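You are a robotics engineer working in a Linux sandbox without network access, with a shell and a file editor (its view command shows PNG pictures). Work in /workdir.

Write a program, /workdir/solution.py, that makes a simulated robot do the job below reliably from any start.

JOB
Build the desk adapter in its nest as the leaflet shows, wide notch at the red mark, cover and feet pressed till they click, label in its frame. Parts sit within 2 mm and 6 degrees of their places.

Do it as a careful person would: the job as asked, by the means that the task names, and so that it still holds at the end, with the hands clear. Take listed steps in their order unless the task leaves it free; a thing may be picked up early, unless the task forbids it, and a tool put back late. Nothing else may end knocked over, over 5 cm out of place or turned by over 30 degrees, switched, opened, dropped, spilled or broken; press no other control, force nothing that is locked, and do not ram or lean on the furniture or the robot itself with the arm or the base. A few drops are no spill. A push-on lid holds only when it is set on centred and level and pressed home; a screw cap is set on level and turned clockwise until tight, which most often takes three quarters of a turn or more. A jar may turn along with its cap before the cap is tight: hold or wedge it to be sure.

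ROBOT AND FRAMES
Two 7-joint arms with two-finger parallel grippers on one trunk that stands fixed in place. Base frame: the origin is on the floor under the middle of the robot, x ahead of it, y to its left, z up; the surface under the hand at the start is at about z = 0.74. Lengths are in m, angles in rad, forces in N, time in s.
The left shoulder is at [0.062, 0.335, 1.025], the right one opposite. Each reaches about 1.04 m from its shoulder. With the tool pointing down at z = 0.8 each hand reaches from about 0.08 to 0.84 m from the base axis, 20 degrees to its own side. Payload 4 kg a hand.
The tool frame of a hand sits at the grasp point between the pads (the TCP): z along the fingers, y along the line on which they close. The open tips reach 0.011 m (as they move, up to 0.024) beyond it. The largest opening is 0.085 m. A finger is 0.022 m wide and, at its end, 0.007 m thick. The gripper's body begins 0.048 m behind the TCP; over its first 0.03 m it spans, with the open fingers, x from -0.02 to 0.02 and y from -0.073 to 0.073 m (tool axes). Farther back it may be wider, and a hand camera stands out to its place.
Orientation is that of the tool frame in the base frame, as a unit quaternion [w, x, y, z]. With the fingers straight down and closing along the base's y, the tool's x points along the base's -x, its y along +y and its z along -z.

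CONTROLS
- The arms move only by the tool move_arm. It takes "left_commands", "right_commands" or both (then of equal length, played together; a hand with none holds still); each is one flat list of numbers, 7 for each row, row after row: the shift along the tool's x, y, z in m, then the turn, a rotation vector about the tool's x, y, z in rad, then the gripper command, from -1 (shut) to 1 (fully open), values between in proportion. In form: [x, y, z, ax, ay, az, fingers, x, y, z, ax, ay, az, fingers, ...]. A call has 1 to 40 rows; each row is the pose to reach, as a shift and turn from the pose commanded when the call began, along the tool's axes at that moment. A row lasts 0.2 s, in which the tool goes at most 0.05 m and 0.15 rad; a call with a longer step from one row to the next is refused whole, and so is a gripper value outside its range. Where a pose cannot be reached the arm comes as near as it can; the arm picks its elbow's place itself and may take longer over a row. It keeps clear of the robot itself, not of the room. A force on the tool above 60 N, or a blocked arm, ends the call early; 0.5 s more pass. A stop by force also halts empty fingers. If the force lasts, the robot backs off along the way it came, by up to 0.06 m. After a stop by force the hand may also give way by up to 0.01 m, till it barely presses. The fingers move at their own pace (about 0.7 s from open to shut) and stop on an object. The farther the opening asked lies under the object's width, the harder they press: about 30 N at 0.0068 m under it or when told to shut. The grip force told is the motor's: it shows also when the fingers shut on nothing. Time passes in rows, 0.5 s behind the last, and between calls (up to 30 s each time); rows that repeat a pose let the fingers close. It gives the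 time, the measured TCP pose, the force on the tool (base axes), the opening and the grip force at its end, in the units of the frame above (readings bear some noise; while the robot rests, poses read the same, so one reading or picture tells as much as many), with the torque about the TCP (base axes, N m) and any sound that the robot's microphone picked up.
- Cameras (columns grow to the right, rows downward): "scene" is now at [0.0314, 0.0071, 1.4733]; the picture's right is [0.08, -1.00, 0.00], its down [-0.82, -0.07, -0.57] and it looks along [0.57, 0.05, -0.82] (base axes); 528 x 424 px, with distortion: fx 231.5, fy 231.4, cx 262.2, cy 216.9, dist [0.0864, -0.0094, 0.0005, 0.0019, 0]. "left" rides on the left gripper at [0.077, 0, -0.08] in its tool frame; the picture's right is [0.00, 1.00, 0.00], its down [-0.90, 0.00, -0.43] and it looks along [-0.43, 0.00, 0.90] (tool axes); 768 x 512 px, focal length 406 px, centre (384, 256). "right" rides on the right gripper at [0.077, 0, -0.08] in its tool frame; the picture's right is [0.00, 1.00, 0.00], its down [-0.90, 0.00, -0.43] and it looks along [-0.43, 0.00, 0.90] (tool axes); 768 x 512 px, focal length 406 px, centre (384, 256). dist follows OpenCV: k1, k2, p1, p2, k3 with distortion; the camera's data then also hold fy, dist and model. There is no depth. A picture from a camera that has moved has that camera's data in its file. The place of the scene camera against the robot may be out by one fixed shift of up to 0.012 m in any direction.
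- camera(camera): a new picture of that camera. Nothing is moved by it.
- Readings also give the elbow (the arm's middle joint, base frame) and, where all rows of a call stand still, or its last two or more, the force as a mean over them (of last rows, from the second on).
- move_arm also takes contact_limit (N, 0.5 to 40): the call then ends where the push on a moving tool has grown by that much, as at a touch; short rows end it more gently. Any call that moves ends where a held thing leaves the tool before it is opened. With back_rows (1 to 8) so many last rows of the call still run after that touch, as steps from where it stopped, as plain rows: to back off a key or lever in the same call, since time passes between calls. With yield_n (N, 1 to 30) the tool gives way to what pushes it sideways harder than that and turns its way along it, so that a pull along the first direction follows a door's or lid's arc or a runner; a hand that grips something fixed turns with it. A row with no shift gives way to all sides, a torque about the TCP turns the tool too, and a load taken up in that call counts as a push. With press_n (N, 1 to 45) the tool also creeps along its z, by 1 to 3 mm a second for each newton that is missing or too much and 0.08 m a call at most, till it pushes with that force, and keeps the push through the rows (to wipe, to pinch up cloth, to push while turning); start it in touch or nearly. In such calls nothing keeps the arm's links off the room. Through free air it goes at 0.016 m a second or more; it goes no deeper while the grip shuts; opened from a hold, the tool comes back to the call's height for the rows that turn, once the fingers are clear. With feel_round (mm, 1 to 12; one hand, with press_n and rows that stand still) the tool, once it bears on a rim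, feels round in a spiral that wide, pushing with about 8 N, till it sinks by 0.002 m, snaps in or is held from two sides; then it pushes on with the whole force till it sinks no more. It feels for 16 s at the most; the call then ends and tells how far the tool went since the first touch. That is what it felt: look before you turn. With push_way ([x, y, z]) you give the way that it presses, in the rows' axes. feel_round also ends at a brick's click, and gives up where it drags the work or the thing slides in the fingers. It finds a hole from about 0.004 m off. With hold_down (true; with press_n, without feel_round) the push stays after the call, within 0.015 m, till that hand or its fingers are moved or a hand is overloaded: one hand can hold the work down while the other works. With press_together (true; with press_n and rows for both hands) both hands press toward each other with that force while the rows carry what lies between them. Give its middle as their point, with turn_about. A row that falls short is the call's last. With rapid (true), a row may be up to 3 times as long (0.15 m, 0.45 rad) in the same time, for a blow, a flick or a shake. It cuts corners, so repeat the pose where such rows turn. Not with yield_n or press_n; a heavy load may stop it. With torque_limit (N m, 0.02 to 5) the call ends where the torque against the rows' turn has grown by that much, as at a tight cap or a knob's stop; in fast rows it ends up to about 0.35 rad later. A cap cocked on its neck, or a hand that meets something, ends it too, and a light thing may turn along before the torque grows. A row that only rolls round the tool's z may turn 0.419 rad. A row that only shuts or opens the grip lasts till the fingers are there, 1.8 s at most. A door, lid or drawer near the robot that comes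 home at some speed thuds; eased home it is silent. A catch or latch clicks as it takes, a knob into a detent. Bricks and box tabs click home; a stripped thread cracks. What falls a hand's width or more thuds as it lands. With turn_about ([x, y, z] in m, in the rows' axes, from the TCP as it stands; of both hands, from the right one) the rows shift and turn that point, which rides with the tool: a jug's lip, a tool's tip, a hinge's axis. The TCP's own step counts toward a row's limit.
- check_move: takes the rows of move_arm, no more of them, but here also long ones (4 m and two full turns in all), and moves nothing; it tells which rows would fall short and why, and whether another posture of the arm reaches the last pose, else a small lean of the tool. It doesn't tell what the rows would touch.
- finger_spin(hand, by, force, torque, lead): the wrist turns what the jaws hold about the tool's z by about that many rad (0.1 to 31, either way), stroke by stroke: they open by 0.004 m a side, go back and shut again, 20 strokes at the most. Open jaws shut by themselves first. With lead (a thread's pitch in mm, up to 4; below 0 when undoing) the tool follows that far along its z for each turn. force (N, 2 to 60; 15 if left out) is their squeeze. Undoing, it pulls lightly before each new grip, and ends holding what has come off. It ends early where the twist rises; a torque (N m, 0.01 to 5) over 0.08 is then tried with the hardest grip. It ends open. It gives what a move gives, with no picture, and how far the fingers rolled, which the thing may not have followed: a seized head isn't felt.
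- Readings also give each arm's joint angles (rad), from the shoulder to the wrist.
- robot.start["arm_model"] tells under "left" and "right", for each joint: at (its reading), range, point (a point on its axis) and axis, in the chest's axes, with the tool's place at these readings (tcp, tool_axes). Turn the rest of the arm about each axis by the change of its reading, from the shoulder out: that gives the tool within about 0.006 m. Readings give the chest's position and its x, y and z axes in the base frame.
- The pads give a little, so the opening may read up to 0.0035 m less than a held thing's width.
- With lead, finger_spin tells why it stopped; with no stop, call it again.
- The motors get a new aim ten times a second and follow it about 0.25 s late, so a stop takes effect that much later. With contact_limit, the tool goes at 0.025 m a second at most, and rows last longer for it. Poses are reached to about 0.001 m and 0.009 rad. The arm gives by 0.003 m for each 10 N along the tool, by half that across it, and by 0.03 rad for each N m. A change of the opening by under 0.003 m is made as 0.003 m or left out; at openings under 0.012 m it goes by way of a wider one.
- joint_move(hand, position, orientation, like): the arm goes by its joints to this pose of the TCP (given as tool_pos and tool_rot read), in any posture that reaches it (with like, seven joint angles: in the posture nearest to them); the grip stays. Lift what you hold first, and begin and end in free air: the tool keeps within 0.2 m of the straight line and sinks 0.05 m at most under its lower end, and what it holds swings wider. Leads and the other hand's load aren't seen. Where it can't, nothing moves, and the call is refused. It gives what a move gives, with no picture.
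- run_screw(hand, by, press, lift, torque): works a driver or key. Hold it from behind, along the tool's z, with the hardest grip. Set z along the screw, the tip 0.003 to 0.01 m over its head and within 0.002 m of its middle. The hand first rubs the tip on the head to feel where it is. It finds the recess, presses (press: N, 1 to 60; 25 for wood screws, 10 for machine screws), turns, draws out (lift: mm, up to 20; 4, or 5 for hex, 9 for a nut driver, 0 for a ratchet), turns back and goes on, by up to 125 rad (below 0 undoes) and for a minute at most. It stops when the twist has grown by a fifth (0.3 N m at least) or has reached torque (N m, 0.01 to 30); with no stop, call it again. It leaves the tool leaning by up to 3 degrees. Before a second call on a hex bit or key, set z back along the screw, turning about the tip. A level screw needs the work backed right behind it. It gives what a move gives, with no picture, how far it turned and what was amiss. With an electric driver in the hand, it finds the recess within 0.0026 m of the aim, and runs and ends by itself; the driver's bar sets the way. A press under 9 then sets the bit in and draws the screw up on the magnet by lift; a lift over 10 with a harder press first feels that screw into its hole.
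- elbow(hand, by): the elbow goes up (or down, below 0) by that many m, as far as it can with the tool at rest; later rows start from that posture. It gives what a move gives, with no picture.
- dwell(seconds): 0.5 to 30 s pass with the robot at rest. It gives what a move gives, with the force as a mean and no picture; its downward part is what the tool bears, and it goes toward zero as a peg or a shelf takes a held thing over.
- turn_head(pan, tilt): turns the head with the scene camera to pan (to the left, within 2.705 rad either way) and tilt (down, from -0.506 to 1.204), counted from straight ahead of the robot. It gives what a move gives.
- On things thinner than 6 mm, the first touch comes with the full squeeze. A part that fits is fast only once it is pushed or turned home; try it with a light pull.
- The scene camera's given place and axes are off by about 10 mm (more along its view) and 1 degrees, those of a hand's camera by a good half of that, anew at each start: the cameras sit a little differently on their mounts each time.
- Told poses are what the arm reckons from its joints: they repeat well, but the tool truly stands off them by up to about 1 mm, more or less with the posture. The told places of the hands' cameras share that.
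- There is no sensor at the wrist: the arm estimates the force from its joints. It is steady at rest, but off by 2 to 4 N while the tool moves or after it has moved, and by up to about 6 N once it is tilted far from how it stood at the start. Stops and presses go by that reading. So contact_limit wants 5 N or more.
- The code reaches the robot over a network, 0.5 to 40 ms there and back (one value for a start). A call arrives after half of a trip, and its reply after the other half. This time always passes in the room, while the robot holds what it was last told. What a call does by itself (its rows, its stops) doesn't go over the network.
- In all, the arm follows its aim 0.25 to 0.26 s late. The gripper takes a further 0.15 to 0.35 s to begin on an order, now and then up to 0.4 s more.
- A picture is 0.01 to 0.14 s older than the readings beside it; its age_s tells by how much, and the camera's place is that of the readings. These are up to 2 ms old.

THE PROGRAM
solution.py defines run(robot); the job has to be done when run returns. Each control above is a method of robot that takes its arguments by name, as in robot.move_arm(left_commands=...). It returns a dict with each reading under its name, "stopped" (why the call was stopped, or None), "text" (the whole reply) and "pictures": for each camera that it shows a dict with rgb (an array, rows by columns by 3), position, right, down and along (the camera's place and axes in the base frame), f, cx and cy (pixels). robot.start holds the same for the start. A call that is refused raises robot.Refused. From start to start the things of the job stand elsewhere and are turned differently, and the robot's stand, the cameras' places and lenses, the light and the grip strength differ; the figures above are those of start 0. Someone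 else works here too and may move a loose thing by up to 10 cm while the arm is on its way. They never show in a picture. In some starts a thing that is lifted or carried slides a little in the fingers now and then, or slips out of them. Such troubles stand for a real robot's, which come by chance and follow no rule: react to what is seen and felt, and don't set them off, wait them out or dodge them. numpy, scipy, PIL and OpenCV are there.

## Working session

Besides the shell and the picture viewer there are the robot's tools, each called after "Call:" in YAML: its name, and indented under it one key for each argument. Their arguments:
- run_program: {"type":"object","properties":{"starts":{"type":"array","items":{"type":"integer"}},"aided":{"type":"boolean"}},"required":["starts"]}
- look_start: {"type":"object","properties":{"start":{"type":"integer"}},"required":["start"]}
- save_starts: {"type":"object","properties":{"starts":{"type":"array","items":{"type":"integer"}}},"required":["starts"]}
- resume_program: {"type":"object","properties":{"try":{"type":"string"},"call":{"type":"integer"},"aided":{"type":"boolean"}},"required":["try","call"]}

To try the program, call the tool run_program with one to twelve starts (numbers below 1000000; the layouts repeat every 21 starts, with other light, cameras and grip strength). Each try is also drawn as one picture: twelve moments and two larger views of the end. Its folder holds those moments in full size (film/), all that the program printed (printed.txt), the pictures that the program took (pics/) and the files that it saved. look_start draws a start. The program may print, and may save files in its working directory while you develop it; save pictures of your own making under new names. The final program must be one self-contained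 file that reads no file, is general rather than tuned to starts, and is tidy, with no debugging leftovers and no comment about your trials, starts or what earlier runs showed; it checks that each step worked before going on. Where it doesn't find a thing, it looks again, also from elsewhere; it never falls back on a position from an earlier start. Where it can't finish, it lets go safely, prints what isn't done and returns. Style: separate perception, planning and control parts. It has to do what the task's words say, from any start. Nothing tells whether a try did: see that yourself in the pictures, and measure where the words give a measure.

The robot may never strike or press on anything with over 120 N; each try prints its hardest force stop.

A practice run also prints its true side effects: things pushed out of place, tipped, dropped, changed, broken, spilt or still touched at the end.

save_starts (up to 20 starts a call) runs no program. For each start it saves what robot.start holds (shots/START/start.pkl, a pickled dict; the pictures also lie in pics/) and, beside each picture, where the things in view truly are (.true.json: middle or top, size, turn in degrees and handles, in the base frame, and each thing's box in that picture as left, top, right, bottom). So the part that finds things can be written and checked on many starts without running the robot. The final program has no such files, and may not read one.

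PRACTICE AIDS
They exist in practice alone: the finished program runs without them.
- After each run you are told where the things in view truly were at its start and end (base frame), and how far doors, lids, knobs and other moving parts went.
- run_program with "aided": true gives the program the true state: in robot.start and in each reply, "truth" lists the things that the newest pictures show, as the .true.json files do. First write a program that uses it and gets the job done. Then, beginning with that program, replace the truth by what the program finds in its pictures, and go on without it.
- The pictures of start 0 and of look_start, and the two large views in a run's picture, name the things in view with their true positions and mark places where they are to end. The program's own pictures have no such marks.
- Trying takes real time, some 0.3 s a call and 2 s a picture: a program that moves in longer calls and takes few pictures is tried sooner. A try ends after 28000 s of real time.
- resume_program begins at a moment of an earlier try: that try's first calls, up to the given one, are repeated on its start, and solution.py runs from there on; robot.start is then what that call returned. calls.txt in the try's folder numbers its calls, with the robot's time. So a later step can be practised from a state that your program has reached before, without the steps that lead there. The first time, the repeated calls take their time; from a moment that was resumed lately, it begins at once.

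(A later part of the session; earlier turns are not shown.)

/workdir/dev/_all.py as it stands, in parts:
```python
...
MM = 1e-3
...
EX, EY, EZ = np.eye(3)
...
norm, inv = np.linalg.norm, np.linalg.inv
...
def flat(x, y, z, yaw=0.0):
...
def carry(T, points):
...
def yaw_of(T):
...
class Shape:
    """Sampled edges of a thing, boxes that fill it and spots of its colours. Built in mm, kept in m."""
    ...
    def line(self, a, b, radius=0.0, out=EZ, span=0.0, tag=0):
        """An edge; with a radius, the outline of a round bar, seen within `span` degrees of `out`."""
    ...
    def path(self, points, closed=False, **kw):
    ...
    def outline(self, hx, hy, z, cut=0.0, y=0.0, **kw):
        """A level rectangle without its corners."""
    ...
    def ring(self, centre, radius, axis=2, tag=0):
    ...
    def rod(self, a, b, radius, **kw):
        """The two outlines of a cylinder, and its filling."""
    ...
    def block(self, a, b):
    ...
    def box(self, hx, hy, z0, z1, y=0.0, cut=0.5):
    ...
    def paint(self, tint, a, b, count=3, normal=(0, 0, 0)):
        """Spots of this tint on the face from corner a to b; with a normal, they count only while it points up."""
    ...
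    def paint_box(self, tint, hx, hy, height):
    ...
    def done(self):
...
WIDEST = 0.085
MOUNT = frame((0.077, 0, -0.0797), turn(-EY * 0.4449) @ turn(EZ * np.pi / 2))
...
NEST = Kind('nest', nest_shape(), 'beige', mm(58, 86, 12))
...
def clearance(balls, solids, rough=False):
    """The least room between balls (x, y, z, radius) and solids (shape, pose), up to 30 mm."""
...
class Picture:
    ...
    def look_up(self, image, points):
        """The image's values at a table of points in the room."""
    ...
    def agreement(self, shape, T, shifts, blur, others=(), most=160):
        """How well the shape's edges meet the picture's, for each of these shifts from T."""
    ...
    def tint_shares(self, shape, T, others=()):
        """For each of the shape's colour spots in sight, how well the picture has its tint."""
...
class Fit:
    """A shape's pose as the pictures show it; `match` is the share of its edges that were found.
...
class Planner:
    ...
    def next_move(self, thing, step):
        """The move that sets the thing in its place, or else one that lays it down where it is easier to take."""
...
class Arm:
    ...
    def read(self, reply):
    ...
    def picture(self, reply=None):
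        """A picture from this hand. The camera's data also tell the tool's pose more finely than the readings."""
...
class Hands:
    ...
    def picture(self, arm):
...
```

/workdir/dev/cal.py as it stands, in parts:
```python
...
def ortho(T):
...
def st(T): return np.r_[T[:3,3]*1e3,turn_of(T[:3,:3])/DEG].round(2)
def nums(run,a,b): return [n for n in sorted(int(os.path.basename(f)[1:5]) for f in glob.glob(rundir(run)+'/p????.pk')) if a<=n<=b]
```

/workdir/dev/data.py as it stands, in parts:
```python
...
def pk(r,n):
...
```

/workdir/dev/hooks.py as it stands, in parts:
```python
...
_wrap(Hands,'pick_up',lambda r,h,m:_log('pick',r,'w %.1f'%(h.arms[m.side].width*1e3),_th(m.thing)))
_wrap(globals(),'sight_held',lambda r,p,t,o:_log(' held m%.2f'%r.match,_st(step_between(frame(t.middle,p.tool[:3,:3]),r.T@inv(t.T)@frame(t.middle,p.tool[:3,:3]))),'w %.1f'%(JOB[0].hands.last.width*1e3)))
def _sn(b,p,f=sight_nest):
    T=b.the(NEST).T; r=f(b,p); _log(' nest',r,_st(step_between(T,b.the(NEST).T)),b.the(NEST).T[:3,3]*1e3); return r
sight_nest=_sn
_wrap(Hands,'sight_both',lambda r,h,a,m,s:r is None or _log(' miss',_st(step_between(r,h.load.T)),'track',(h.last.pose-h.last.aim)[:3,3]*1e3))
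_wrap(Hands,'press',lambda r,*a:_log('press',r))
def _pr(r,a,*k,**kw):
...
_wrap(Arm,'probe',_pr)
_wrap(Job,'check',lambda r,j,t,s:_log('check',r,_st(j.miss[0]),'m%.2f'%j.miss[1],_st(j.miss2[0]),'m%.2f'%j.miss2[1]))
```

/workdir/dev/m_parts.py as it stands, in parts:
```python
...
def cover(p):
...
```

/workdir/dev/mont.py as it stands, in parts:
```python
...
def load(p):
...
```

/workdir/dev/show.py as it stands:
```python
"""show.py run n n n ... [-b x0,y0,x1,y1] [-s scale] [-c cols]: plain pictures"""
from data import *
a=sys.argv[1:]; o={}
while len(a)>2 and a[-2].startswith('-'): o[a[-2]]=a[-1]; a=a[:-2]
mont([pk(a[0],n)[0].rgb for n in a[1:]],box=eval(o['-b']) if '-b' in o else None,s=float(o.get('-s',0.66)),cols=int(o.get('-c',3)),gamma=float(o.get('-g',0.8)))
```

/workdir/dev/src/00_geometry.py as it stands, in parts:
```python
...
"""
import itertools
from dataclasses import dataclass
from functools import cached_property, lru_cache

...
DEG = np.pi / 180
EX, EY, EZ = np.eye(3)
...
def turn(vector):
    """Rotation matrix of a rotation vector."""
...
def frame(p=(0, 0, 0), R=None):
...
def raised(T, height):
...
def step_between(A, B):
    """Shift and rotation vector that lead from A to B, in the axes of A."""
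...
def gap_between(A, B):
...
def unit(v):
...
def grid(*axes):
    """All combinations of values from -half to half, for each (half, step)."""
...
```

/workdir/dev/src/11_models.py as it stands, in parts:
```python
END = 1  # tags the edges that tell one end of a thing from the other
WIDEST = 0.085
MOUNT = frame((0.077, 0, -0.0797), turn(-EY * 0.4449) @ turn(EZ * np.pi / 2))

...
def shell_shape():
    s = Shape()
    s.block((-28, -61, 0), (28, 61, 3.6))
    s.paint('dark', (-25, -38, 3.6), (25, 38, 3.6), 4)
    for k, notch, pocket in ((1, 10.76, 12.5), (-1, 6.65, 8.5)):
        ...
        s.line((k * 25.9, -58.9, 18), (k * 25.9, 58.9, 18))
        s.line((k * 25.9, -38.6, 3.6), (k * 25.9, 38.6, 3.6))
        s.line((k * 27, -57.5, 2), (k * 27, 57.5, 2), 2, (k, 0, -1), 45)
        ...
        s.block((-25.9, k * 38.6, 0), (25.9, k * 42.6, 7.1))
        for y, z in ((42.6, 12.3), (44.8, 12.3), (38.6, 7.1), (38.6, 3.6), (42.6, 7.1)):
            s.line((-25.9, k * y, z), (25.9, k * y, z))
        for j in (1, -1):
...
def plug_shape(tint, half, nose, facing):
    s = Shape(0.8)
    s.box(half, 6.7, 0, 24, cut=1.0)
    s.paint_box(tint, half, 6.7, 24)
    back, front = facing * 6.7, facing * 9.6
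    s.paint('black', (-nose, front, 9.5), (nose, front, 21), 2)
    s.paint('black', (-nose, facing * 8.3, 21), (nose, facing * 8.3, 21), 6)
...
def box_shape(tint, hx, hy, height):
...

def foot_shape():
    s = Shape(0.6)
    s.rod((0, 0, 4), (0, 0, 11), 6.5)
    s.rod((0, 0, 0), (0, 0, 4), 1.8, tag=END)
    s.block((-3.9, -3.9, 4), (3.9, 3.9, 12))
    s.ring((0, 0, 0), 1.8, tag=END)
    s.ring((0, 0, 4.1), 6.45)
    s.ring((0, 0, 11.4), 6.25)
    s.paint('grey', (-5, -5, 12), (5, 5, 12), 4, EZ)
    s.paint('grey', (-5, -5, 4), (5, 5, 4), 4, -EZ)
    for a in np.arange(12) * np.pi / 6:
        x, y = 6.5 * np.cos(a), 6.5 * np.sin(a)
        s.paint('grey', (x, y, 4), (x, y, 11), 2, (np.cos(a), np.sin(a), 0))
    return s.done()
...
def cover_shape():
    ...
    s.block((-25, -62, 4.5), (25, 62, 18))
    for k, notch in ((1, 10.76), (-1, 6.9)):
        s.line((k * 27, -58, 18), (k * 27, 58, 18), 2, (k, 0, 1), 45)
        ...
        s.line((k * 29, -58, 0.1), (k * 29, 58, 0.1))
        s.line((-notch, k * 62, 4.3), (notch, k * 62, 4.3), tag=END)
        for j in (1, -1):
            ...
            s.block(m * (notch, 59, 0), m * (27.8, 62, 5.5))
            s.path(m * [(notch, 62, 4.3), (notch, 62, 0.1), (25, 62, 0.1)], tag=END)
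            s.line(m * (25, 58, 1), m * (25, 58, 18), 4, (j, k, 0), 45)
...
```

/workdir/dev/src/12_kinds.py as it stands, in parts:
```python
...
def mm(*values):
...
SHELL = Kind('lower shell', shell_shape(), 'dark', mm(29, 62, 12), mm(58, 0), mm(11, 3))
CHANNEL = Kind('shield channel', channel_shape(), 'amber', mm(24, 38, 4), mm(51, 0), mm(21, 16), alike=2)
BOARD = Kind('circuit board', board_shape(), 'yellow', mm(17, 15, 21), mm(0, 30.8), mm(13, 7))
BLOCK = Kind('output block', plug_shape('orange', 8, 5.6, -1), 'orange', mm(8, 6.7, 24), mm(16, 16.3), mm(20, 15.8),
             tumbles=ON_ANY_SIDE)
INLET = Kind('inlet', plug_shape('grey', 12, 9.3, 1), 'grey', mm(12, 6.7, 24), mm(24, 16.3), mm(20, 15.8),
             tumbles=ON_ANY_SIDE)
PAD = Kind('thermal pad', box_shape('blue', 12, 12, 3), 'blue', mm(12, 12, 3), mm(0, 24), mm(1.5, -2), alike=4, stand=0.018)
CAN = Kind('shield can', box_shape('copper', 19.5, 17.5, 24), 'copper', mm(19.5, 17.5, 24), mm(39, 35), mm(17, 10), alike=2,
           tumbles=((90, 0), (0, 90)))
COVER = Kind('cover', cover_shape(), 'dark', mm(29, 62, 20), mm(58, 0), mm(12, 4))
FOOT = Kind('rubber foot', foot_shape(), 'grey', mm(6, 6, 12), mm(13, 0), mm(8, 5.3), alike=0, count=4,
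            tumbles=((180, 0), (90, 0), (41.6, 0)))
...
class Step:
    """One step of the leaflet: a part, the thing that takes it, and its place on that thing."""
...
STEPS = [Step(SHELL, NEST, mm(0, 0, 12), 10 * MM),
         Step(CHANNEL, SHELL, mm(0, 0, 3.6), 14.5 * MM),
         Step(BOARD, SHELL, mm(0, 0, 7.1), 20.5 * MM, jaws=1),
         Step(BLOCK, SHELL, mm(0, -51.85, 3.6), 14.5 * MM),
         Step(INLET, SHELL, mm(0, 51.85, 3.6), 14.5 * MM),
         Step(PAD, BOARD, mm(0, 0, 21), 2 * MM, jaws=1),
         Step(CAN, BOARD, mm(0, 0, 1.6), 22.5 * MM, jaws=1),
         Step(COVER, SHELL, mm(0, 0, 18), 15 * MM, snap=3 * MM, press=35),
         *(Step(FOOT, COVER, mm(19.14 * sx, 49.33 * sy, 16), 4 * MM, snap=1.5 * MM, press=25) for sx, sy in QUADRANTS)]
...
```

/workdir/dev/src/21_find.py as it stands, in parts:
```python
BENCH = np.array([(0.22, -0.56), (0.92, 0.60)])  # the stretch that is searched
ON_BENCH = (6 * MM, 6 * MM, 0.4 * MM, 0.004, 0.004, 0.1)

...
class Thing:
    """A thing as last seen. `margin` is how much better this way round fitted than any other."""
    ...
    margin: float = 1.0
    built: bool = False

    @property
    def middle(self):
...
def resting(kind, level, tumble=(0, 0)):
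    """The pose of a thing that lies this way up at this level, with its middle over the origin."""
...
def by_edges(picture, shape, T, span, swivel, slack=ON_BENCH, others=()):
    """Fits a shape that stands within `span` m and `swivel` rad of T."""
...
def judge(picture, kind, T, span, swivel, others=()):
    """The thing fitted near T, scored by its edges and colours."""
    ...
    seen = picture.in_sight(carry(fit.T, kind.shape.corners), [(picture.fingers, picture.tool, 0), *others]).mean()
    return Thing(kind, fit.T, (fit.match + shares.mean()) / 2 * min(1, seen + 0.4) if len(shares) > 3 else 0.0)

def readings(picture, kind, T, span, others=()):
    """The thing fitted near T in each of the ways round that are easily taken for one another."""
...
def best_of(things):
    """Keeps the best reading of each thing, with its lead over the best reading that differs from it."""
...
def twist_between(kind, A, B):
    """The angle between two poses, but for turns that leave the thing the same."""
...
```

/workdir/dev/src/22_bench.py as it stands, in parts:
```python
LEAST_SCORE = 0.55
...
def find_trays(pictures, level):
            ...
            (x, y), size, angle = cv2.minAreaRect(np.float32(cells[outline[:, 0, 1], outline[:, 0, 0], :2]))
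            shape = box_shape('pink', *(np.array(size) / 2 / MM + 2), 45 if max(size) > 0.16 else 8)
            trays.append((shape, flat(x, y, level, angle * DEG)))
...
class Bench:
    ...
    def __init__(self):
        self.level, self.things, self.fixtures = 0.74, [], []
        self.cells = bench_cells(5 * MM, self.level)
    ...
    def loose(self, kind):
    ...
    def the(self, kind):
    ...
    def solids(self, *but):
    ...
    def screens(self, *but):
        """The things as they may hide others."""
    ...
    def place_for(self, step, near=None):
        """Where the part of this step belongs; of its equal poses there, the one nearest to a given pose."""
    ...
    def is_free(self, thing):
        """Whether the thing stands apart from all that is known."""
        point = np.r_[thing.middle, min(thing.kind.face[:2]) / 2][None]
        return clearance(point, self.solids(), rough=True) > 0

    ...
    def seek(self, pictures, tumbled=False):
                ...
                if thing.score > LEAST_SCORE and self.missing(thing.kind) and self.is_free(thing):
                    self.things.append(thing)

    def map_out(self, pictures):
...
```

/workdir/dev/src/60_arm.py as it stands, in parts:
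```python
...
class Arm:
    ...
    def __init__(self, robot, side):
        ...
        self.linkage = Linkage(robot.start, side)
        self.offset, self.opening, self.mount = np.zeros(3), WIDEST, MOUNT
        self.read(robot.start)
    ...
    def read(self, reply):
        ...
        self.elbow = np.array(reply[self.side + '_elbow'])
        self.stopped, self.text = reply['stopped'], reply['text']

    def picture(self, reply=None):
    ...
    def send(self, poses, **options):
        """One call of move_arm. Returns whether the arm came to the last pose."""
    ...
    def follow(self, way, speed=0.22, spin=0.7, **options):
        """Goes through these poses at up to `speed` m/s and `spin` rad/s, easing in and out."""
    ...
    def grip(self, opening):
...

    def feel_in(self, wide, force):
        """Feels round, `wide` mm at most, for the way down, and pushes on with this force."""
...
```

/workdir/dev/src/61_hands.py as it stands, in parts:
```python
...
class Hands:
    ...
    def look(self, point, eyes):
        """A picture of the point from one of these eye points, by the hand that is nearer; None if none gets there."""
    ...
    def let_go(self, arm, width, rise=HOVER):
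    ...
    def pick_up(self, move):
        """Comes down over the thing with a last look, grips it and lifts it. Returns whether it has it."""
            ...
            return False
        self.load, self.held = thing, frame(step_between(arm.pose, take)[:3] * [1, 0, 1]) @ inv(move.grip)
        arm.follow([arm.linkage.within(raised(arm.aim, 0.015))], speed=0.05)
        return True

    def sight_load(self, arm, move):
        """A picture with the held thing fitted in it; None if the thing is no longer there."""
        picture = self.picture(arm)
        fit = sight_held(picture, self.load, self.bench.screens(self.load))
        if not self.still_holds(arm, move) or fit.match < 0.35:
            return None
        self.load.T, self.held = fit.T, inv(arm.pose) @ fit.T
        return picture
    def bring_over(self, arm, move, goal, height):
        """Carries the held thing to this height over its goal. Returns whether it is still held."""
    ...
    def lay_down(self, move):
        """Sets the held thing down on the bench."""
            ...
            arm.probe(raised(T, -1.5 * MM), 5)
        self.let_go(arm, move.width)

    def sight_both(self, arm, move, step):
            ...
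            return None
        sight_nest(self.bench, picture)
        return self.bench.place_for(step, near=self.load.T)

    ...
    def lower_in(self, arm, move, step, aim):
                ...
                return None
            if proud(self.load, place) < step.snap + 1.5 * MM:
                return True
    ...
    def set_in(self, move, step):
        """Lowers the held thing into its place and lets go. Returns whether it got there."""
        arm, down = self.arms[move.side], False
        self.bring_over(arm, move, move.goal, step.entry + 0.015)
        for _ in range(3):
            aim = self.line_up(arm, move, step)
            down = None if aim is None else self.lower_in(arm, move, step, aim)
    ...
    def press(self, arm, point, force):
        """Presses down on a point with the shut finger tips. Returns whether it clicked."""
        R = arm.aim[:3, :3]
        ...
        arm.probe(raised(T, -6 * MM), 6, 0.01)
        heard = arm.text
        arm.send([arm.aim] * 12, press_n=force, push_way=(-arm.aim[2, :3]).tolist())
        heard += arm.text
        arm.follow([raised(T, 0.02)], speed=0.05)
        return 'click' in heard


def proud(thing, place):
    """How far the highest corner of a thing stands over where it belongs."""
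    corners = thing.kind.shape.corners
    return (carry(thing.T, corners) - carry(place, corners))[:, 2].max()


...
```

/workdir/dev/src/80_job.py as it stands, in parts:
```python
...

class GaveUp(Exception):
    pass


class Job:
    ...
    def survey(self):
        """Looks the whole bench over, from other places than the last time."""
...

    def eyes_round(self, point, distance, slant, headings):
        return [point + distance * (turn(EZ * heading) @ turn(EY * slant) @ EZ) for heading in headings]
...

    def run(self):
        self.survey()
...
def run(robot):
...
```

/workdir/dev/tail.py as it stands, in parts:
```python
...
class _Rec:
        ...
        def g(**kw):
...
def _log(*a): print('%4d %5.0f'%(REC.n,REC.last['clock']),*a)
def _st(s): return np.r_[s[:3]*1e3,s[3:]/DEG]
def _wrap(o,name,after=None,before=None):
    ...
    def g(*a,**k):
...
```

View /workdir/dev/v.png

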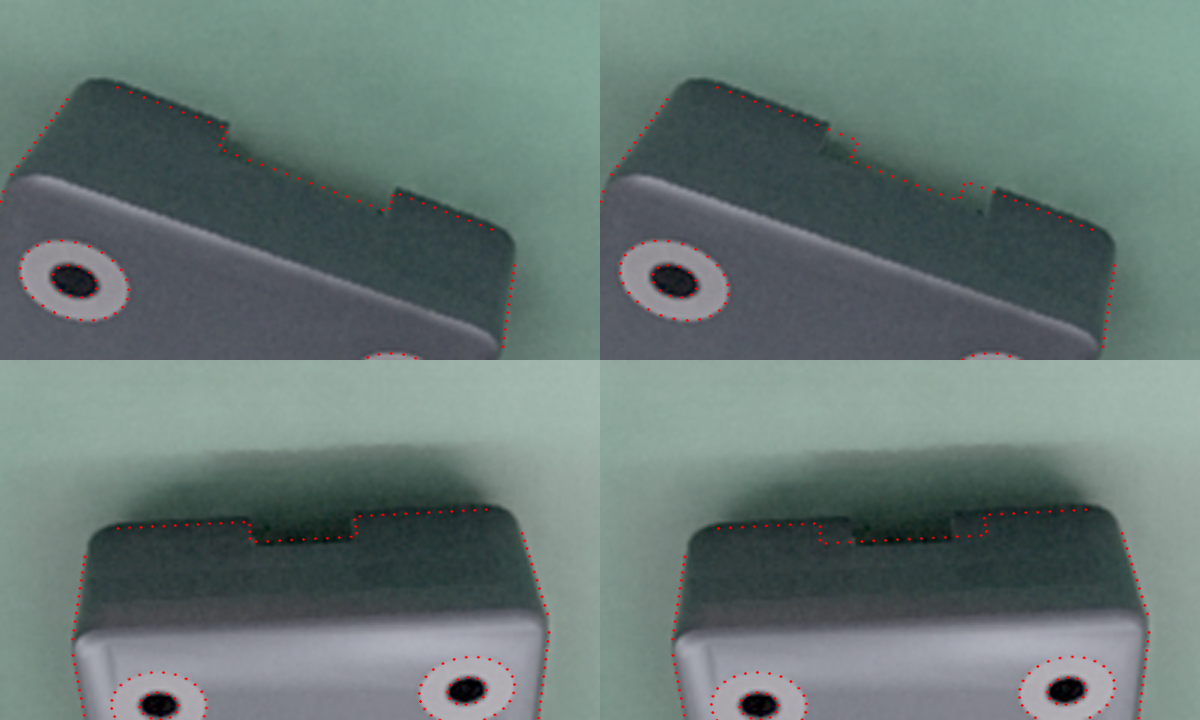

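```bash
cd /workdir/dev; python - <<'EOF'
import re
def sub(f,a,b,n=1):
    s=open('src/'+f).read(); assert a in s,(f,a); open('src/'+f,'w').write(s.replace(a,b) if n==0 else s.replace(a,b,n))
# models
f='11_models.py'
sub(f,"s.block((-28, -61, 0), (28, 61, 3.6))\n    s.paint('dark', (-25, -38, 3.6), (25, 38, 3.6), 4)","s.block((-28, -61, 0), (28, 61, 3))\n    s.paint('dark', (-25, -38, 3), (25, 38, 3), 4)")
sub(f,"s.line((k * 25.9, -38.6, 3.6), (k * 25.9, 38.6, 3.6))","s.line((k * 25.9, -38.6, 3), (k * 25.9, 38.6, 3))")
sub(f,"(38.6, 7.1), (38.6, 3.6)","(38.6, 7.1), (38.6, 3)")
sub(f,"""    s.box(half, 6.7, 0, 24, cut=1.0)
    s.paint_box(tint, half, 6.7, 24)
    back, front = facing * 6.7, facing * 9.6
""","""    s.box(half - 0.12, 6.58, 0, 23.6, cut=1.0)
    s.paint_box(tint, half, 6.7, 24)
    back, front = facing * 6.58, facing * 9.45
""")
sub(f,"""def foot_shape():
    s = Shape(0.6)
    s.rod((0, 0, 4), (0, 0, 11), 6.5)
    s.rod((0, 0, 0), (0, 0, 4), 1.8, tag=END)
    s.block((-3.9, -3.9, 4), (3.9, 3.9, 12))
    s.ring((0, 0, 0), 1.8, tag=END)
    s.ring((0, 0, 4.1), 6.45)
    s.ring((0, 0, 11.4), 6.25)
    s.paint('grey', (-5, -5, 12), (5, 5, 12), 4, EZ)
""","""def pad_shape():
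    s = Shape(1.0)
    s.block((-12, -12, 0), (12, 12, 1.2))
    s.block((-10.5, -10.5, 0), (10.5, 10.5, 3))
    s.outline(12, 12, 1.2, 1)
    s.paint_box('blue', 12, 12, 3)
    return s.done()


def foot_shape():
    s = Shape(0.6)
    s.rod((0, 0, 3.9), (0, 0, 10.5), 6.47)
    s.rod((0, 0, 0), (0, 0, 3.9), 1.8, tag=END)
    s.block((-3.8, -3.8, 4), (3.8, 3.8, 12))
    s.ring((0, 0, 0), 1.8, tag=END)
    s.ring((0, 0, 3.9), 6.47)
    s.ring((0, 0, 10.5), 6.47)
    s.ring((0, 0, 12), 5.48, tag=END)
    s.paint('grey', (-5, -5, 12), (5, 5, 12), 4, EZ)
""")
sub(f,"s.paint('grey', (x, y, 4), (x, y, 11), 2,","s.paint('grey', (x, y, 4), (x, y, 10.5), 2,")
sub(f,"s.line((-notch, k * 62, 4.3), (notch, k * 62, 4.3), tag=END)","s.line((-notch, k * 62, 4.3), (notch, k * 62, 4.3))")
sub(f,"s.path(m * [(notch, 62, 4.3), (notch, 62, 0.1), (25, 62, 0.1)], tag=END)","s.line(m * (notch, 62, 0.1), m * (25, 62, 0.1))")
sub(f,"for k, notch in ((1, 10.76), (-1, 6.9)):","for k, notch in zip((1, -1), NOTCHES):")
sub(f,"WIDEST = 0.085\n","NOTCHES = 10.76, 6.9  # half widths of the wide and of the narrow notch, in mm\nWIDEST = 0.085\n")
f='12_kinds.py'
sub(f,"box_shape('blue', 12, 12, 3)","pad_shape()")
sub(f,"box_shape('copper', 19.5, 17.5, 24)","box_shape('copper', 19.25, 17.25, 23.8)")
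sub(f,"mm(0, 0, 3.6), 14.5","mm(0, 0, 3), 15")
sub(f,"mm(0, -51.85, 3.6), 14.5","mm(0, -51.85, 3), 15")
sub(f,"mm(0, 51.85, 3.6), 14.5","mm(0, 51.85, 3), 15")
sub(f,"mm(0, 0, 7.1), 20.5","mm(0, 0, 7), 20.5")
sub(f,"Step(COVER, SHELL, mm(0, 0, 18), 15 * MM, snap=3 * MM, press=35)","Step(COVER, SHELL, mm(0, 0, 19.6), 13.5 * MM, snap=2 * MM, press=30)")
sub('22_bench.py',"45 if max(size) > 0.16 else 8","45 if max(size) > 0.16 else 11")
sub('21_find.py',"ON_BENCH = (6 * MM, 6 * MM, 0.4 * MM, 0.004, 0.004, 0.1)","ON_BENCH = (6 * MM, 6 * MM, 0.05 * MM, 0.001, 0.001, 0.1)")
EOF
cat > t6.py <<'EOF'
from cal import *
def notch_evidence(picture, T):
    end = np.sign(carry(inv(T), picture.eye)[1])
    xs = np.arange(-14, 14.1, 0.25)
    wall = np.stack(np.broadcast_arrays(xs, 62 * end, np.linspace(1, 3.3, 5)[:, None]), -1) * MM
    colours = picture.look_up(picture.smooth, carry(T, wall)).mean(0)
    steps = norm(colours[4:] - colours[:-4], axis=1)
    wide, narrow = (sum(steps[abs(xs[2:-2] - k * half) < 0.9].max() for k in (1, -1)) for half in NOTCHES)
    return end * np.log((wide + 4) / (narrow + 4)),wide,narrow
for r,n in(('15.1',179),('15.1',181)):
    p,b=pk(r,n); t=b.the(COVER); T=judge(p,COVER,flat(*t.T[:2,3],.74,yaw_of(t.T)),5e-3,0.05); print(notch_evidence(p,T.T),T.score)
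for kind,ns in((SHELL,(16,19)),(CHANNEL,(39,41)),(BOARD,(62,64)),(BLOCK,(85,88)),(INLET,(109,111)),(PAD,(135,137)),(CAN,(157,159)),(COVER,(179,181,183)),(FOOT,(208,))):
  for n in ns:
    p,b=pk('15.1',n); t=min(b.loose(kind),key=lambda t:norm(t.middle-p.eye)); T=flat(*t.T[:2,3],.74+kind.stand,yaw_of(t.T))
    f=by_edges(p,kind.shape,T,5e-3,0.1,(6e-3,6e-3,5e-3,1e-3,1e-3,.1)); g=by_edges(p,kind.shape,T,5e-3,0.1)
    print(kind.name,p.side,'z %.1f m%.2f | fixed z %.1f m%.2f'%((f.T[2,3]-kind.stand)*1e3,f.match,(g.T[2,3]-kind.stand)*1e3,g.match),g.T[:2,3]*1e3)
EOF
python t6.py; grep -A13 -- '--- 1 ' tab.txt | cut -c1-70
```

```text
(np.float64(1.4462677240371704), np.float32(49.728867), np.float32(8.650322)) 0.8367256316362468
(np.float64(0.9466261863708496), np.float32(2.1331377), np.float32(11.8050995)) 0.8126253517560422
lower shell right z 740.7 m0.75 | fixed z 740.3 m0.74 [464.214  12.525]
lower shell right z 740.4 m0.80 | fixed z 740.2 m0.80 [463.969  12.636]
shield channel right z 740.0 m0.83 | fixed z 740.0 m0.84 [ 726.862 -186.405]
shield channel right z 739.8 m0.81 | fixed z 740.0 m0.82 [ 726.934 -186.404]
circuit board right z 740.5 m0.72 | fixed z 740.1 m0.71 [ 610.918 -231.783]
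circuit board right z 739.8 m0.77 | fixed z 740.0 m0.77 [ 610.519 -231.445]
output block right z 740.1 m0.74 | fixed z 740.0 m0.74 [ 457.008 -255.97 ]
output block right z 742.1 m0.82 | fixed z 740.0 m0.80 [ 457.663 -256.508]
inlet right z 740.1 m0.73 | fixed z 740.0 m0.73 [537.773 -95.959]
inlet right z 739.7 m0.81 | fixed z 740.0 m0.81 [537.795 -95.943]
thermal pad left z 739.9 m0.97 | fixed z 740.0 m0.97 [747.191 137.776]
thermal pad left z 738.8 m0.98 | fixed z 740.0 m0.95 [746.785 137.776]
shield can right z 741.2 m0.86 | fixed z 740.1 m0.78 [ 759.442 -287.622]
shield can right z 740.6 m0.87 | fixed z 740.1 m0.85 [ 759.135 -287.442]
cover left z 738.6 m0.81 | fixed z 739.7 m0.67 [613.157 127.858]
cover left z 738.5 m0.88 | fixed z 739.6 m0.78 [613.818 127.747]
cover left z 739.4 m0.87 | fixed z 739.8 m0.86 [613.169 127.405]
rubber foot left z 740.4 m0.85 | fixed z 740.0 m0.84 [770.454 -69.259]
--- 1 [0.4463, 0.1105, 1.0897] [0.4867, -0.2416, 1.0243] [0.031, 0.932
    lower shell [0.464, 0.012, 0.749] [0.058, 0.124, 0.018] 86.0 0
    shield channel [0.727, -0.187, 0.752] [0.051, 0.076, 0.024] 100.0 
    finished circuit board [0.611, -0.233, 0.75] [0.047, 0.084, 0.021]
    grey inlet [0.537, -0.097, 0.752] [0.024, 0.017, 0.024] 100.0 0
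    orange output block [0.459, -0.258, 0.752] [0.016, 0.017, 0.024] 5
    blue thermal pad [0.747, 0.137, 0.759] [0.024, 0.024, 0.003] -87.0
    copper shield can [0.759, -0.288, 0.752] [0.039, 0.035, 0.024] -13
    rating label [0.536, 0.276, 0.816] [0.034, 0.056, 0.0] -91.0 0
    desk adapter cover [0.613, 0.127, 0.75] [0.058, 0.124, 0.02] 93.0 
    rubber foot [0.688, 0.057, 0.746] [0.013, 0.013, 0.012] 3.0 0
    rubber foot [0.793, -0.025, 0.746] [0.013, 0.013, 0.012] 115.0 0
    rubber foot [0.77, -0.07, 0.746] [0.013, 0.013, 0.012] 180.0 0
    rubber foot [0.781, 0.028, 0.746] [0.013, 0.013, 0.012] 50.0 0
```

```bash
cd /workdir/dev; sed -i 's/^ON_BENCH = .*/ON_BENCH = (6 * MM, 6 * MM, 0.2 * MM, 0.001, 0.001, 0.1)/' src/21_find.py
cat > src/23_close.py <<'EOF'
FREELY = (2 * MM, 2 * MM, 2 * MM, 0.05, 0.05, 0.05)
SEATED = (MM, MM, 0.1 * MM, 0.001, 0.001, 0.03)


def levelled(T):
    return flat(*T[:3, 3], yaw_of(T))


def sight_nest(bench, picture, earlier=()):
    """Fits the nest anew and carries along all that is built, so that the arm's own errors drop out."""
    nest = bench.the(NEST)
    fit = by_edges(picture, NEST.shape, levelled(nest.T), 3 * MM, 0, (MM, MM, MM, 0.002, 0.002, 0.005), bench.screens(nest))
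    if fit.match < 0.5:
        return False
    change = fit.T @ inv(nest.T)
    for thing in bench.things:
        if thing.built or thing is nest:
            thing.T = change @ thing.T
    for other in earlier:
        other.pose, other.tool = change @ other.pose, change @ other.tool
    return True


def sight_base(bench, base, picture):
    """Fits anew the built part that takes the next one, since it has some play."""
    if base.built:
        fit = Fit(base.kind.shape, base.T, [picture], (0.1 * MM, 0.1 * MM, 0.001 * MM, 1e-5, 1e-5, 0.002), (3, 2), bench.screens(base))
        if fit.match > 0.45:
            base.T = fit.T


def sight_held(picture, thing, others, just_gripped=False):
    """Fits a thing between the fingers, where it can only have slid or swivelled along the pads."""
    kind, axes = thing.kind, picture.tool[:3, :3]
    pivot = frame(carry(thing.T, EZ * kind.hold[0]), axes)
    steady = Fit(kind.shape, thing.T, [picture], (2 * MM, 0.2 * MM, 0.1 * MM, 0.002, 0.004, 0.002), (6, 3, 2), others, pivot)
    moved = gap_between(thing.T, steady.T)[0]
    if steady.match > 0.45 if just_gripped else steady.match > thing.score - 0.1 and moved < 0.5 * MM:
        return steady
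    shifts = grid((0.012, 0.001), (0, 1), (0.012, 0.003)) @ axes.T
    fits = []
    for angle in grid((0.6, 0.1))[:, 0]:
        guess = pivot @ frame(R=turn(EY * angle)) @ inv(pivot) @ thing.T
        scores = picture.agreement(kind.shape, guess, shifts, 2.0, others) - 10 * norm(shifts, axis=1)
        fits.append(Fit(kind.shape, frame(shifts[scores.argmax()]) @ guess, [picture],
                        (3 * MM, 0.2 * MM, 3 * MM, 0.002, 0.1, 0.002), (5, 3, 2), others, pivot, thing.T))
    fits.append(Fit(kind.shape, thing.T, [picture], (MM, 0.2 * MM, 2 * MM, 0.002, 0.04, 0.002), (6, 3, 2), others, pivot))
    return max(steady, *fits, key=lambda fit: fit.match - gap_between(thing.T, fit.T) @ np.array([8, 0.25]))


def examine(bench, thing, pictures):
    """From near by: the thing's exact place, which way up it is, and which way round."""
    kind, others, picture = thing.kind, bench.screens(thing), pictures[-1]
    options = readings(picture, kind, thing.T, 5 * MM, others)
    if kind.alike == 0 or thing.fallen:
        for tumble in ((0, 0), *kind.tumbles):
            T = flat(*thing.middle[:2], 0, yaw_of(thing.T)) @ resting(kind, bench.level, tumble)
            options += readings(picture, kind, T, 7 * MM, others)
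    options = sorted(options, key=lambda option: -option.score)[:8]
    for option in options:
        option.score = np.mean([option.score, *(judge(p, kind, option.T, 2 * MM, 0, others).score for p in pictures[:-1])])
    return best_of(options)[0]


def notch_evidence(picture, T):
    """Over 0 if the nearer end of the cover at T has the notch that it should have, under 0 if it has the other."""
    end, xs = np.sign(carry(inv(T), picture.eye)[1]), np.arange(-14, 14.1, 0.25)
    wall = np.stack(np.broadcast_arrays(xs, 62 * end, np.linspace(1, 3.3, 5)[:, None]), -1) * MM
    colours = picture.look_up(picture.smooth, carry(T, wall)).mean(0)
    steps = norm(colours[4:] - colours[:-4], axis=1)
    wide, narrow = (sum(steps[abs(xs[2:-2] - k * half) < 0.9].max() for k in (1, -1)) for half in NOTCHES)
    return end * np.log((wide + 4) / (narrow + 4))


def proud(shape, T, place):
    """How far the highest corner of a thing stands over where it belongs."""
    return (carry(T, shape.corners) - carry(place, shape.corners))[:, 2].max()


def sits_right(kind, T, place):
    """Whether a part at T is as near to its place as the job asks."""
    off = carry(T, kind.shape.bounds.mean(0)) - carry(place, kind.shape.bounds.mean(0))
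    return norm(off[:2]) < 1.8 * MM and proud(kind.shape, T, place) < 2.5 * MM and twist_between(kind, T, place) < 5 * DEG


def inspect(bench, thing, step, pictures):
    """Whether the pictures show the part sitting in its place, and the fit that they bear out best."""
    shape, others = thing.kind.shape, bench.screens(thing)
    place = bench.place_for(step, near=thing.T)
    seated = Fit(shape, place, pictures, SEATED, (6, 3, 2), others)
    free = max((Fit(shape, T, pictures, FREELY, (8, 5, 3, 2), others) for T in (seated.T, thing.T)), key=lambda fit: fit.match)
    best = free if free.match > seated.match + 0.08 else seated
    good = best.match > 0.5 and sits_right(thing.kind, best.T, bench.place_for(step, near=best.T))
    return good, seated if good else best
EOF
python - <<'EOF'
def sub(f,a,b):
    s=open('src/'+f).read(); assert a in s,(f,a); open('src/'+f,'w').write(s.replace(a,b,1))
sub('21_find.py',"    built: bool = False\n","    built: bool = False\n    fallen: bool = False\n")
sub('21_find.py',"""    return Thing(kind, fit.T, (fit.match + shares.mean()) / 2 * min(1, seen + 0.4) if len(shares) > 3 else 0.0)""",
"""    ends = fit.shares[fit.tags == END]
    match = 0.7 * fit.match + 0.3 * ends.mean() if len(ends) > 10 else fit.match
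    return Thing(kind, fit.T, (match + shares.mean()) / 2 * min(1, seen + 0.4) if len(shares) > 3 else 0.0)""")
f='22_bench.py'
sub(f,"self.level, self.things, self.fixtures = 0.74, [], []","self.level, self.things, self.fixtures, self.mistaken = 0.74, [], [], []")
sub(f,"""        return clearance(point, self.solids(), rough=True) > 0""","""        refuted = any(t.kind is thing.kind and norm(t.middle - thing.middle) < 0.012 for t in self.mistaken)
        return not refuted and clearance(point, self.solids(), rough=True) > 0""")
sub(f,'''"""Whether the thing stands apart from all that is known."""''','''"""Whether the thing stands apart from all that is known, and from what was mistaken for it before."""''')
sub(f,"""                    self.things.append(thing)
""","""                    thing.fallen = tumbled
                    self.things.append(thing)
""")
f='60_arm.py'
sub(f,"self.offset, self.opening, self.mount = np.zeros(3), WIDEST, MOUNT","self.offset, self.opening, self.mount, self.clicked = np.zeros(3), WIDEST, MOUNT, False")
sub(f,"        self.stopped, self.text = reply['stopped'], reply['text']\n","        self.stopped = reply['stopped']\n        self.clicked |= bool(re.search('heard:.*(snap|click)', reply['text']))\n")
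sub(f,"    def feel_in(self, wide, force):",'''    def push(self, force):
        """Pushes straight down with this force for a moment."""
        self.send([self.aim] * 8, press_n=force, push_way=(-self.aim[2, :3]).tolist())

    def feel_in(self, wide, force):''')
sub('00_geometry.py',"import itertools\n","import itertools\nimport re\n")
f='61_hands.py'
sub(f,"""        self.load, self.held = thing, frame(step_between(arm.pose, take)[:3] * [1, 0, 1]) @ inv(move.grip)
        arm.follow(""","""        self.load, self.held = thing, frame(step_between(arm.pose, take)[:3] * [1, 0, 1]) @ inv(move.grip)
        if not self.sight_load(arm, move, just_gripped=True):
            self.let_go(arm, move.opening)
            return False
        arm.follow(""")
sub(f,"def sight_load(self, arm, move):","def sight_load(self, arm, move, just_gripped=False):")
sub(f,"fit = sight_held(picture, self.load, self.bench.screens(self.load))","fit = sight_held(picture, self.load, self.bench.screens(self.load), just_gripped)")
sub(f,"self.load.T, self.held = fit.T, inv(arm.pose) @ fit.T","self.load.T, self.load.score, self.held = fit.T, fit.match, inv(arm.pose) @ fit.T")
sub(f,"        sight_nest(self.bench, picture)\n","        if sight_nest(self.bench, picture):\n            sight_base(self.bench, self.bench.the(step.base), picture)\n")
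sub(f,"proud(self.load, place) < step.snap + 1.5 * MM","arm.clicked or proud(step.kind.shape, self.load.T, place) < step.snap + 1.5 * MM")
sub(f,"""        self.bring_over(arm, move, move.goal, step.entry + 0.015)
""","""        self.bring_over(arm, move, move.goal, step.entry + 0.015)
        arm.clicked = False
""")
sub(f,"""        self.let_go(arm, move.width)
        return bool(down)""","""        if down and step.press and not arm.clicked:
            arm.push(step.press)
        self.let_go(arm, move.width)
        return bool(down)""")
sub(f,"""        heard = arm.text
        arm.send([arm.aim] * 12, press_n=force, push_way=(-arm.aim[2, :3]).tolist())
        heard += arm.text
        arm.follow([raised(T, 0.02)], speed=0.05)
        return 'click' in heard


def proud(thing, place):
    \"\"\"How far the highest corner of a thing stands over where it belongs.\"\"\"
    corners = thing.kind.shape.corners
    return (carry(thing.T, corners) - carry(place, corners))[:, 2].max()
""","""        arm.push(force)
        arm.follow([raised(T, 0.04)], speed=0.05)
""")
sub(f,"with the shut finger tips. Returns whether it clicked.","with the shut finger tips.")
s=open('src/80_job.py').read()
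a=s.index("    def eyes_round"); b=s.index("    def run(self)")
s=s[:a]+'''    def look_from(self, point, slant, headings=ALL_ROUND, earlier=()):
        """A near picture of the point, from another side than the earlier ones; None if no hand gets there."""
        for tilt, distance in ((slant, 0.17), (slant / 2, 0.2), (slant + 0.2, 0.25)):
            eyes = [point + distance * (turn(EZ * heading) @ turn(EY * tilt) @ EZ) for heading in headings]
            eyes = [eye for eye in eyes if all(unit((eye - point)[:2]) @ unit((p.eye - point)[:2]) < 0.4 for p in earlier)]
            picture = self.hands.look(point, eyes)
            if picture:
                return picture
        return None

    def orient_cover(self, cover):
        """Finds the cover's wide notch by looking at its ends."""
        evidence = 0.0
        for end, aside in ((1, 0), (-1, 0), (1, 0.5), (-1, 0.5)):
            heading = yaw_of(cover.T) + end * np.pi / 2 + aside
            picture = self.look_from(carry(cover.T, EY * end * 0.055), 42 * DEG, heading + grid((0.3, 0.3))[:, 0])
            if picture:
                evidence += notch_evidence(picture, judge(picture, COVER, cover.T, 4 * MM, 0).T)
            if end < 0 and abs(evidence) > 0.8:
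                break
        cover.T, cover.margin = cover.T @ flat(0, 0, 0, np.pi * (evidence < 0)), abs(evidence)

    def look_close(self, thing):
        """Makes sure of a thing from near by. Returns whether it is there."""
        pictures, slant = [], (40 if thing.kind is FOOT or thing.fallen else 18) * DEG
        while len(pictures) < 3 and (picture := self.look_from(thing.middle, slant, earlier=pictures)):
            pictures.append(picture)
            seen = examine(self.bench, thing, pictures)
            thing.T, thing.score, thing.margin = seen.T, seen.score, seen.margin
            if seen.score < LEAST_SCORE - 0.1 or seen.score > LEAST_SCORE and (seen.margin > 0.05 or thing.kind is COVER):
                break
        if thing.score < LEAST_SCORE:
            self.bench.things.remove(thing)
            self.bench.mistaken.append(thing)
        elif thing.kind is COVER:
            self.orient_cover(thing)
        return thing.score >= LEAST_SCORE

    def locate(self, kind):
        for _ in range(5):
            if not self.bench.loose(kind):
                self.survey()
            for thing in sorted(self.bench.loose(kind), key=lambda thing: -thing.score):
                if self.look_close(thing):
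                    return thing
        raise GaveUp(f'the {kind.name} was not found')

    def check(self, thing, step):
        """Looks whether the part sits in its place; if in doubt, from other sides too."""
        arm, pictures, good = self.hands.last, [], False
        arm.grip(WIDEST)
        picture = self.hands.picture(arm)
        while picture:
            sight_nest(self.bench, picture, pictures)
            pictures.append(picture)
            good, fit = inspect(self.bench, thing, step, pictures)
            thing.T, thing.score = fit.T, fit.match
            picture = not good and len(pictures) < 3 and self.look_from(thing.middle, 30 * DEG, earlier=pictures)
        return good

    def fit_in(self, move, step):
        """Sets the held part in its place. Returns whether it sits there, and has clicked if it should."""
        arm, thing = self.hands.arms[move.side], move.thing
        self.hands.set_in(move, step)
        good = self.check(thing, step)
        if step.press and not arm.clicked:
            place = self.bench.place_for(step, near=thing.T)
            self.hands.press(arm, carry(place, EZ * thing.kind.shape.bounds[1, 2]), step.press)
            good = self.check(thing, step)
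        return good

    def do(self, step):
        for _ in range(8):
            thing = self.locate(step.kind)
            move = self.hands.planner.next_move(thing, step)
            if move is None:
                raise GaveUp(f'the {step.kind.name} is out of reach')
            if not self.hands.pick_up(move):
                continue
            if not move.final:
                self.hands.lay_down(move)
            elif self.fit_in(move, step):
                thing.built = True
                return
        raise GaveUp(f'the {step.kind.name} would not go in')

'''+s[b:]
s=s.replace("\n\nclass GaveUp","ALL_ROUND = np.arange(12) * 30 * DEG\n\n\nclass GaveUp",1)
open('src/80_job.py','w').write(s)
s=open('hooks.py').read()
s=s.replace("lambda r,p,t,o:_log(' held","lambda r,p,t,o,j=0:_log(' held")
s=s.replace("def _sn(b,p,f=sight_nest):\n    T=b.the(NEST).T; r=f(b,p); _log(' nest',r,_st(step_between(T,b.the(NEST).T)),b.the(NEST).T[:3,3]*1e3); return r\nsight_nest=_sn\n","_wrap(globals(),'sight_nest',lambda r,*a:r or _log(' NEST NOT SEEN'))\n")
s=s[:s.index("_wrap(Job,'check'")]+'''def _in(r,b,t,s,ps):
    pl=b.place_for(s,near=r[1].T); fr=Fit(t.kind.shape,r[1].T,ps,FREELY,(8,5,3,2),b.screens(t)); sh=ps[-1].tint_shares(t.kind.shape,r[1].T,b.screens(t))
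    _log('inspect',r[0],_st(step_between(pl,r[1].T)),'m%.2f'%r[1].match,'free',_st(step_between(pl,fr.T)),'m%.2f'%fr.match,'tint %.2f/%d'%(sh.mean() if len(sh) else -1,len(sh)))
_wrap(globals(),'inspect',_in)
_wrap(globals(),'notch_evidence',lambda r,*a:_log(' notch %.2f'%r))
_wrap(Arm,'read',lambda r,a,rep:a.elbow[2]<1.05 and _log(' ELBOW',a.side,a.elbow))
'''
s=s.replace("_wrap(Hands,'press',lambda r,*a:_log('press',r))","_wrap(Hands,'press',lambda r,h,a,*k:_log('press',a.clicked))")
open('hooks.py','w').write(s)
EOF
sed -n 1,8p src/80_job.py; python build.py tail.py hooks.py m1.py
cat > t7.py <<'EOF'
from cal import *
for r,a,b in(('15.1',20,236),('15.0',20,130)):
  prev=None
  for n in nums(r,a,b):
    p,be=pk(r,n); held=[t for t in be.things if norm(t.middle-p.tool[:3,3])<0.04 and p.width<0.062 and abs(p.width-max(t.kind.widths or (0,)))<0.003 or t.kind in(BOARD,CAN) and abs(p.width-t.kind.widths[1])<.003 and norm(t.middle-p.tool[:3,3])<0.04]
    if not held: prev=None; continue
    t=held[0]
    if prev is None: H=inv(p.tool)@ortho(t.T); 
    t.T=p.tool@H; t.score=prev or 0; t0=time.time(); f=sight_held(p,t,be.screens(t),prev is None); pv=frame(carry(t.T,EZ*t.kind.hold[0]),p.tool[:3,:3])
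    print(r,n,t.kind.name,'m%.2f'%f.match,st(inv(pv)@f.T@inv(t.T)@pv),'%.1fs'%(time.time()-t0)); H=inv(p.tool)@f.T; prev=f.match
EOF
python t7.py
```

```text
# ============================================================================================= Job

SURVEYS = (((0.72, 0.30), (0.48, 0.28), (0.60, 0.06), (0.72, -0.18), (0.48, -0.14)),
           ((0.80, 0.42), (0.60, 0.40), (0.40, 0.10), (0.78, 0.10), (0.60, -0.32), (0.40, -0.28)))
ALL_ROUND = np.arange(12) * 30 * DEG


class GaveUp(Exception):
1873 lines
15.1 26 lower shell m0.75 [-0.27 -0.1   0.24 -0.23  0.11 -0.17] 0.0s
15.1 28 lower shell m0.75 [-0.   -0.    0.01 -0.07 -0.   -0.  ] 0.0s
15.1 30 lower shell m0.74 [ 0.    0.   -0.01 -0.02  0.    0.  ] 0.0s
15.1 32 lower shell m0.71 [ 0.01  0.   -0.02  0.    0.01 -0.01] 0.0s
15.1 47 shield channel m0.84 [-0.16 -0.08 -0.27 -0.01 -0.09  0.04] 0.0s
15.1 49 shield channel m0.86 [ 0.02 -0.01 -0.07  0.01  0.02 -0.01] 0.0s
15.1 51 shield channel m0.85 [ 0.01  0.   -0.02 -0.    0.04  0.01] 0.0s
15.1 53 shield channel m0.83 [ 0.13  0.04 -0.09  0.02 -0.04  0.05] 0.0s
15.1 55 shield channel m0.84 [-0.2   0.   -1.14 -0.01  1.11  0.  ] 0.2s
15.1 70 circuit board m0.52 [ 0.16  0.58 -0.62  0.    0.22  0.23] 0.0s
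15.1 72 circuit board m0.61 [ 0.36  0.02 -0.97  0.16 -1.77  0.32] 0.3s
15.1 74 circuit board m0.62 [ 0.01  0.01 -0.08  0.07  0.01  0.07] 0.0s
15.1 76 circuit board m0.67 [-0.21 -0.01 -0.1   0.09 -0.06 -0.11] 0.0s
15.1 78 circuit board m0.66 [-0.18  0.08 -0.28  0.59 -0.14 -0.19] 0.0s
15.1 94 output block m0.58 [-0.58 -0.13  0.   -0.11 -0.23  0.01] 0.0s
15.1 96 output block m0.60 [ 0.04 -0.02 -0.   -0.1  -0.2   0.01] 0.0s
15.1 98 output block m0.54 [-0.07 -0.03 -0.   -0.05 -0.   -0.01] 0.0s
15.1 100 output block m0.63 [ 2.74  0.   -4.1  -0.01  0.22 -0.01] 0.2s
15.1 102 output block m0.59 [ 0.68  0.38 -0.48 -0.    2.   -0.01] 0.2s
15.1 118 inlet m0.67 [-1.64  0.1  -0.08  0.03 -0.18 -0.03] 0.0s
15.1 120 inlet m0.68 [ 0.08 -0.26 -0.05  0.06 -0.38 -0.03] 0.0s
15.1 122 inlet m0.75 [ 0.03 -0.02 -0.03  0.01 -0.17 -0.01] 0.0s
15.1 124 inlet m0.65 [ 0.05 -0.   -0.05  0.03  0.02 -0.  ] 0.0s
15.1 126 inlet m0.75 [ 0.05  0.3  -0.    0.01  0.18 -0.01] 0.0s
15.1 143 thermal pad m0.60 [-1.14  0.21 -0.09 -0.04 -0.39  0.07] 0.0s
15.1 145 thermal pad m0.62 [ 0.02 -0.08 -0.1  -0.03 -0.41  0.05] 0.0s
15.1 147 thermal pad m0.76 [ 0.07  0.   -0.07 -0.08 -0.27  0.1 ] 0.0s
15.1 149 thermal pad m0.78 [ 0.02 -0.02 -0.08 -0.08 -0.29  0.11] 0.0s
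15.1 165 shield can m0.53 [-0.1   0.03 -0.31 -0.07  0.44  0.04] 0.0s
15.1 167 shield can m0.60 [ 0.17 -0.   -0.25 -0.05  0.28 -0.01] 0.0s
15.1 169 shield can m0.56 [ 0.03 -0.04 -0.22 -0.08 -0.16 -0.04] 0.0s
15.1 171 shield can m0.87 [ 0.88  0.16 -2.25  0.09 -2.3  -0.03] 0.2s
15.1 190 cover m0.81 [-0.41 -0.04  0.63 -0.1  -0.09 -0.09] 0.0s
15.1 192 cover m0.81 [-0.03 -0.    0.03 -0.05 -0.03 -0.  ] 0.0s
15.1 194 cover m0.81 [-0.   -0.    0.01  0.03  0.01 -0.  ] 0.0s
15.1 196 lower shell m0.68 [ 0.8   0.01  0.64  0.   -2.16 -0.01] 0.2s
15.1 218 rubber foot m0.67 [-0.15  0.18  0.02  0.    0.14  0.  ] 0.0s
15.1 220 rubber foot m0.65 [ 0.05 -0.04 -0.02  0.01  0.2   0.  ] 0.0s
15.1 222 rubber foot m0.67 [ 0.02 -0.   -0.01  0.01  0.13  0.  ] 0.0s
15.1 224 rubber foot m0.70 [ 0.02  0.02 -0.01  0.02  0.11  0.  ] 0.0s
15.1 226 rubber foot m0.64 [ 0.59  0.04 -1.78  0.01 -1.28  0.  ] 0.2s
15.1 228 rubber foot m0.68 [ 0.02  0.04 -0.01 -0.    0.01 -0.  ] 0.0s
15.1 230 rubber foot m0.64 [ 0.08  0.01  0.01  0.01 -0.08  0.  ] 0.0s
15.1 232 rubber foot m0.58 [-0.17  0.02 -0.   -0.02 -0.39 -0.  ] 0.0s
15.1 234 rubber foot m0.56 [ 0.16 -0.02  0.02 -0.01 -0.25 -0.  ] 0.0s
15.0 25 lower shell m0.56 [-1.06 -0.01 -0.41  0.03 -0.06 -0.14] 0.0s
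15.0 27 lower shell m0.57 [ 0.03  0.01 -0.03  0.05  0.04 -0.01] 0.0s
15.0 29 lower shell m0.58 [ 0.02 -0.   -0.01 -0.02  0.01  0.  ] 0.0s
15.0 31 lower shell m0.58 [ 0.02 -0.01 -0.05  0.01 -0.    0.01] 0.0s
15.0 47 shield channel m0.74 [-0.55 -0.13  0.34  0.15  0.14 -0.06] 0.0s
15.0 49 shield channel m0.78 [-0.01  0.    0.08  0.07  0.01 -0.02] 0.0s
15.0 51 shield channel m0.78 [ 0.02  0.02 -0.04  0.1   0.03 -0.  ] 0.0s
15.0 53 shield channel m0.76 [-0.01 -0.   -0.02  0.03  0.13 -0.  ] 0.0s
15.0 55 shield channel m0.77 [ 0.01  0.08 -1.54  0.1   0.86  0.18] 0.2s
15.0 71 circuit board m0.57 [ 1.19  0.12 -0.1   0.48 -0.34  0.25] 0.0s
15.0 73 circuit board m0.60 [ 0.17 -0.03 -0.2   0.3  -0.08  0.11] 0.0s
15.0 75 circuit board m0.60 [ 0.12 -0.01 -0.17  0.13 -0.38  0.18] 0.0s
15.0 77 circuit board m0.61 [ 0.02  0.01 -0.05  0.1  -0.2   0.1 ] 0.0s
15.0 79 circuit board m0.63 [-1.    0.02  0.04  0.32  1.76 -0.26] 0.3s
15.0 95 output block m0.75 [ 0.93 -0.   -0.08 -0.03 -0.36  0.14] 0.0s
15.0 110 output block m0.71 [ 0.43  0.34  0.13 -0.07 -0.65  0.05] 0.0s
15.0 112 output block m0.79 [-0.12  0.18  0.18 -0.03 -0.57  0.01] 0.0s
15.0 114 output block m0.76 [-0.02 -0.01  0.08 -0.05 -0.35 -0.01] 0.0s
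15.0 116 output block m0.72 [ 0.    0.02  0.01 -0.06 -0.38  0.02] 0.0s
15.0 118 output block m0.83 [-0.09  0.04 -0.47 -0.   -1.92 -0.01] 0.2s
```

```bash
cd /workdir/dev; python show.py 15.1 98 100 102 107 -b 284,230,484,430 -s 2 -c 4
```

```text
(no output)
```

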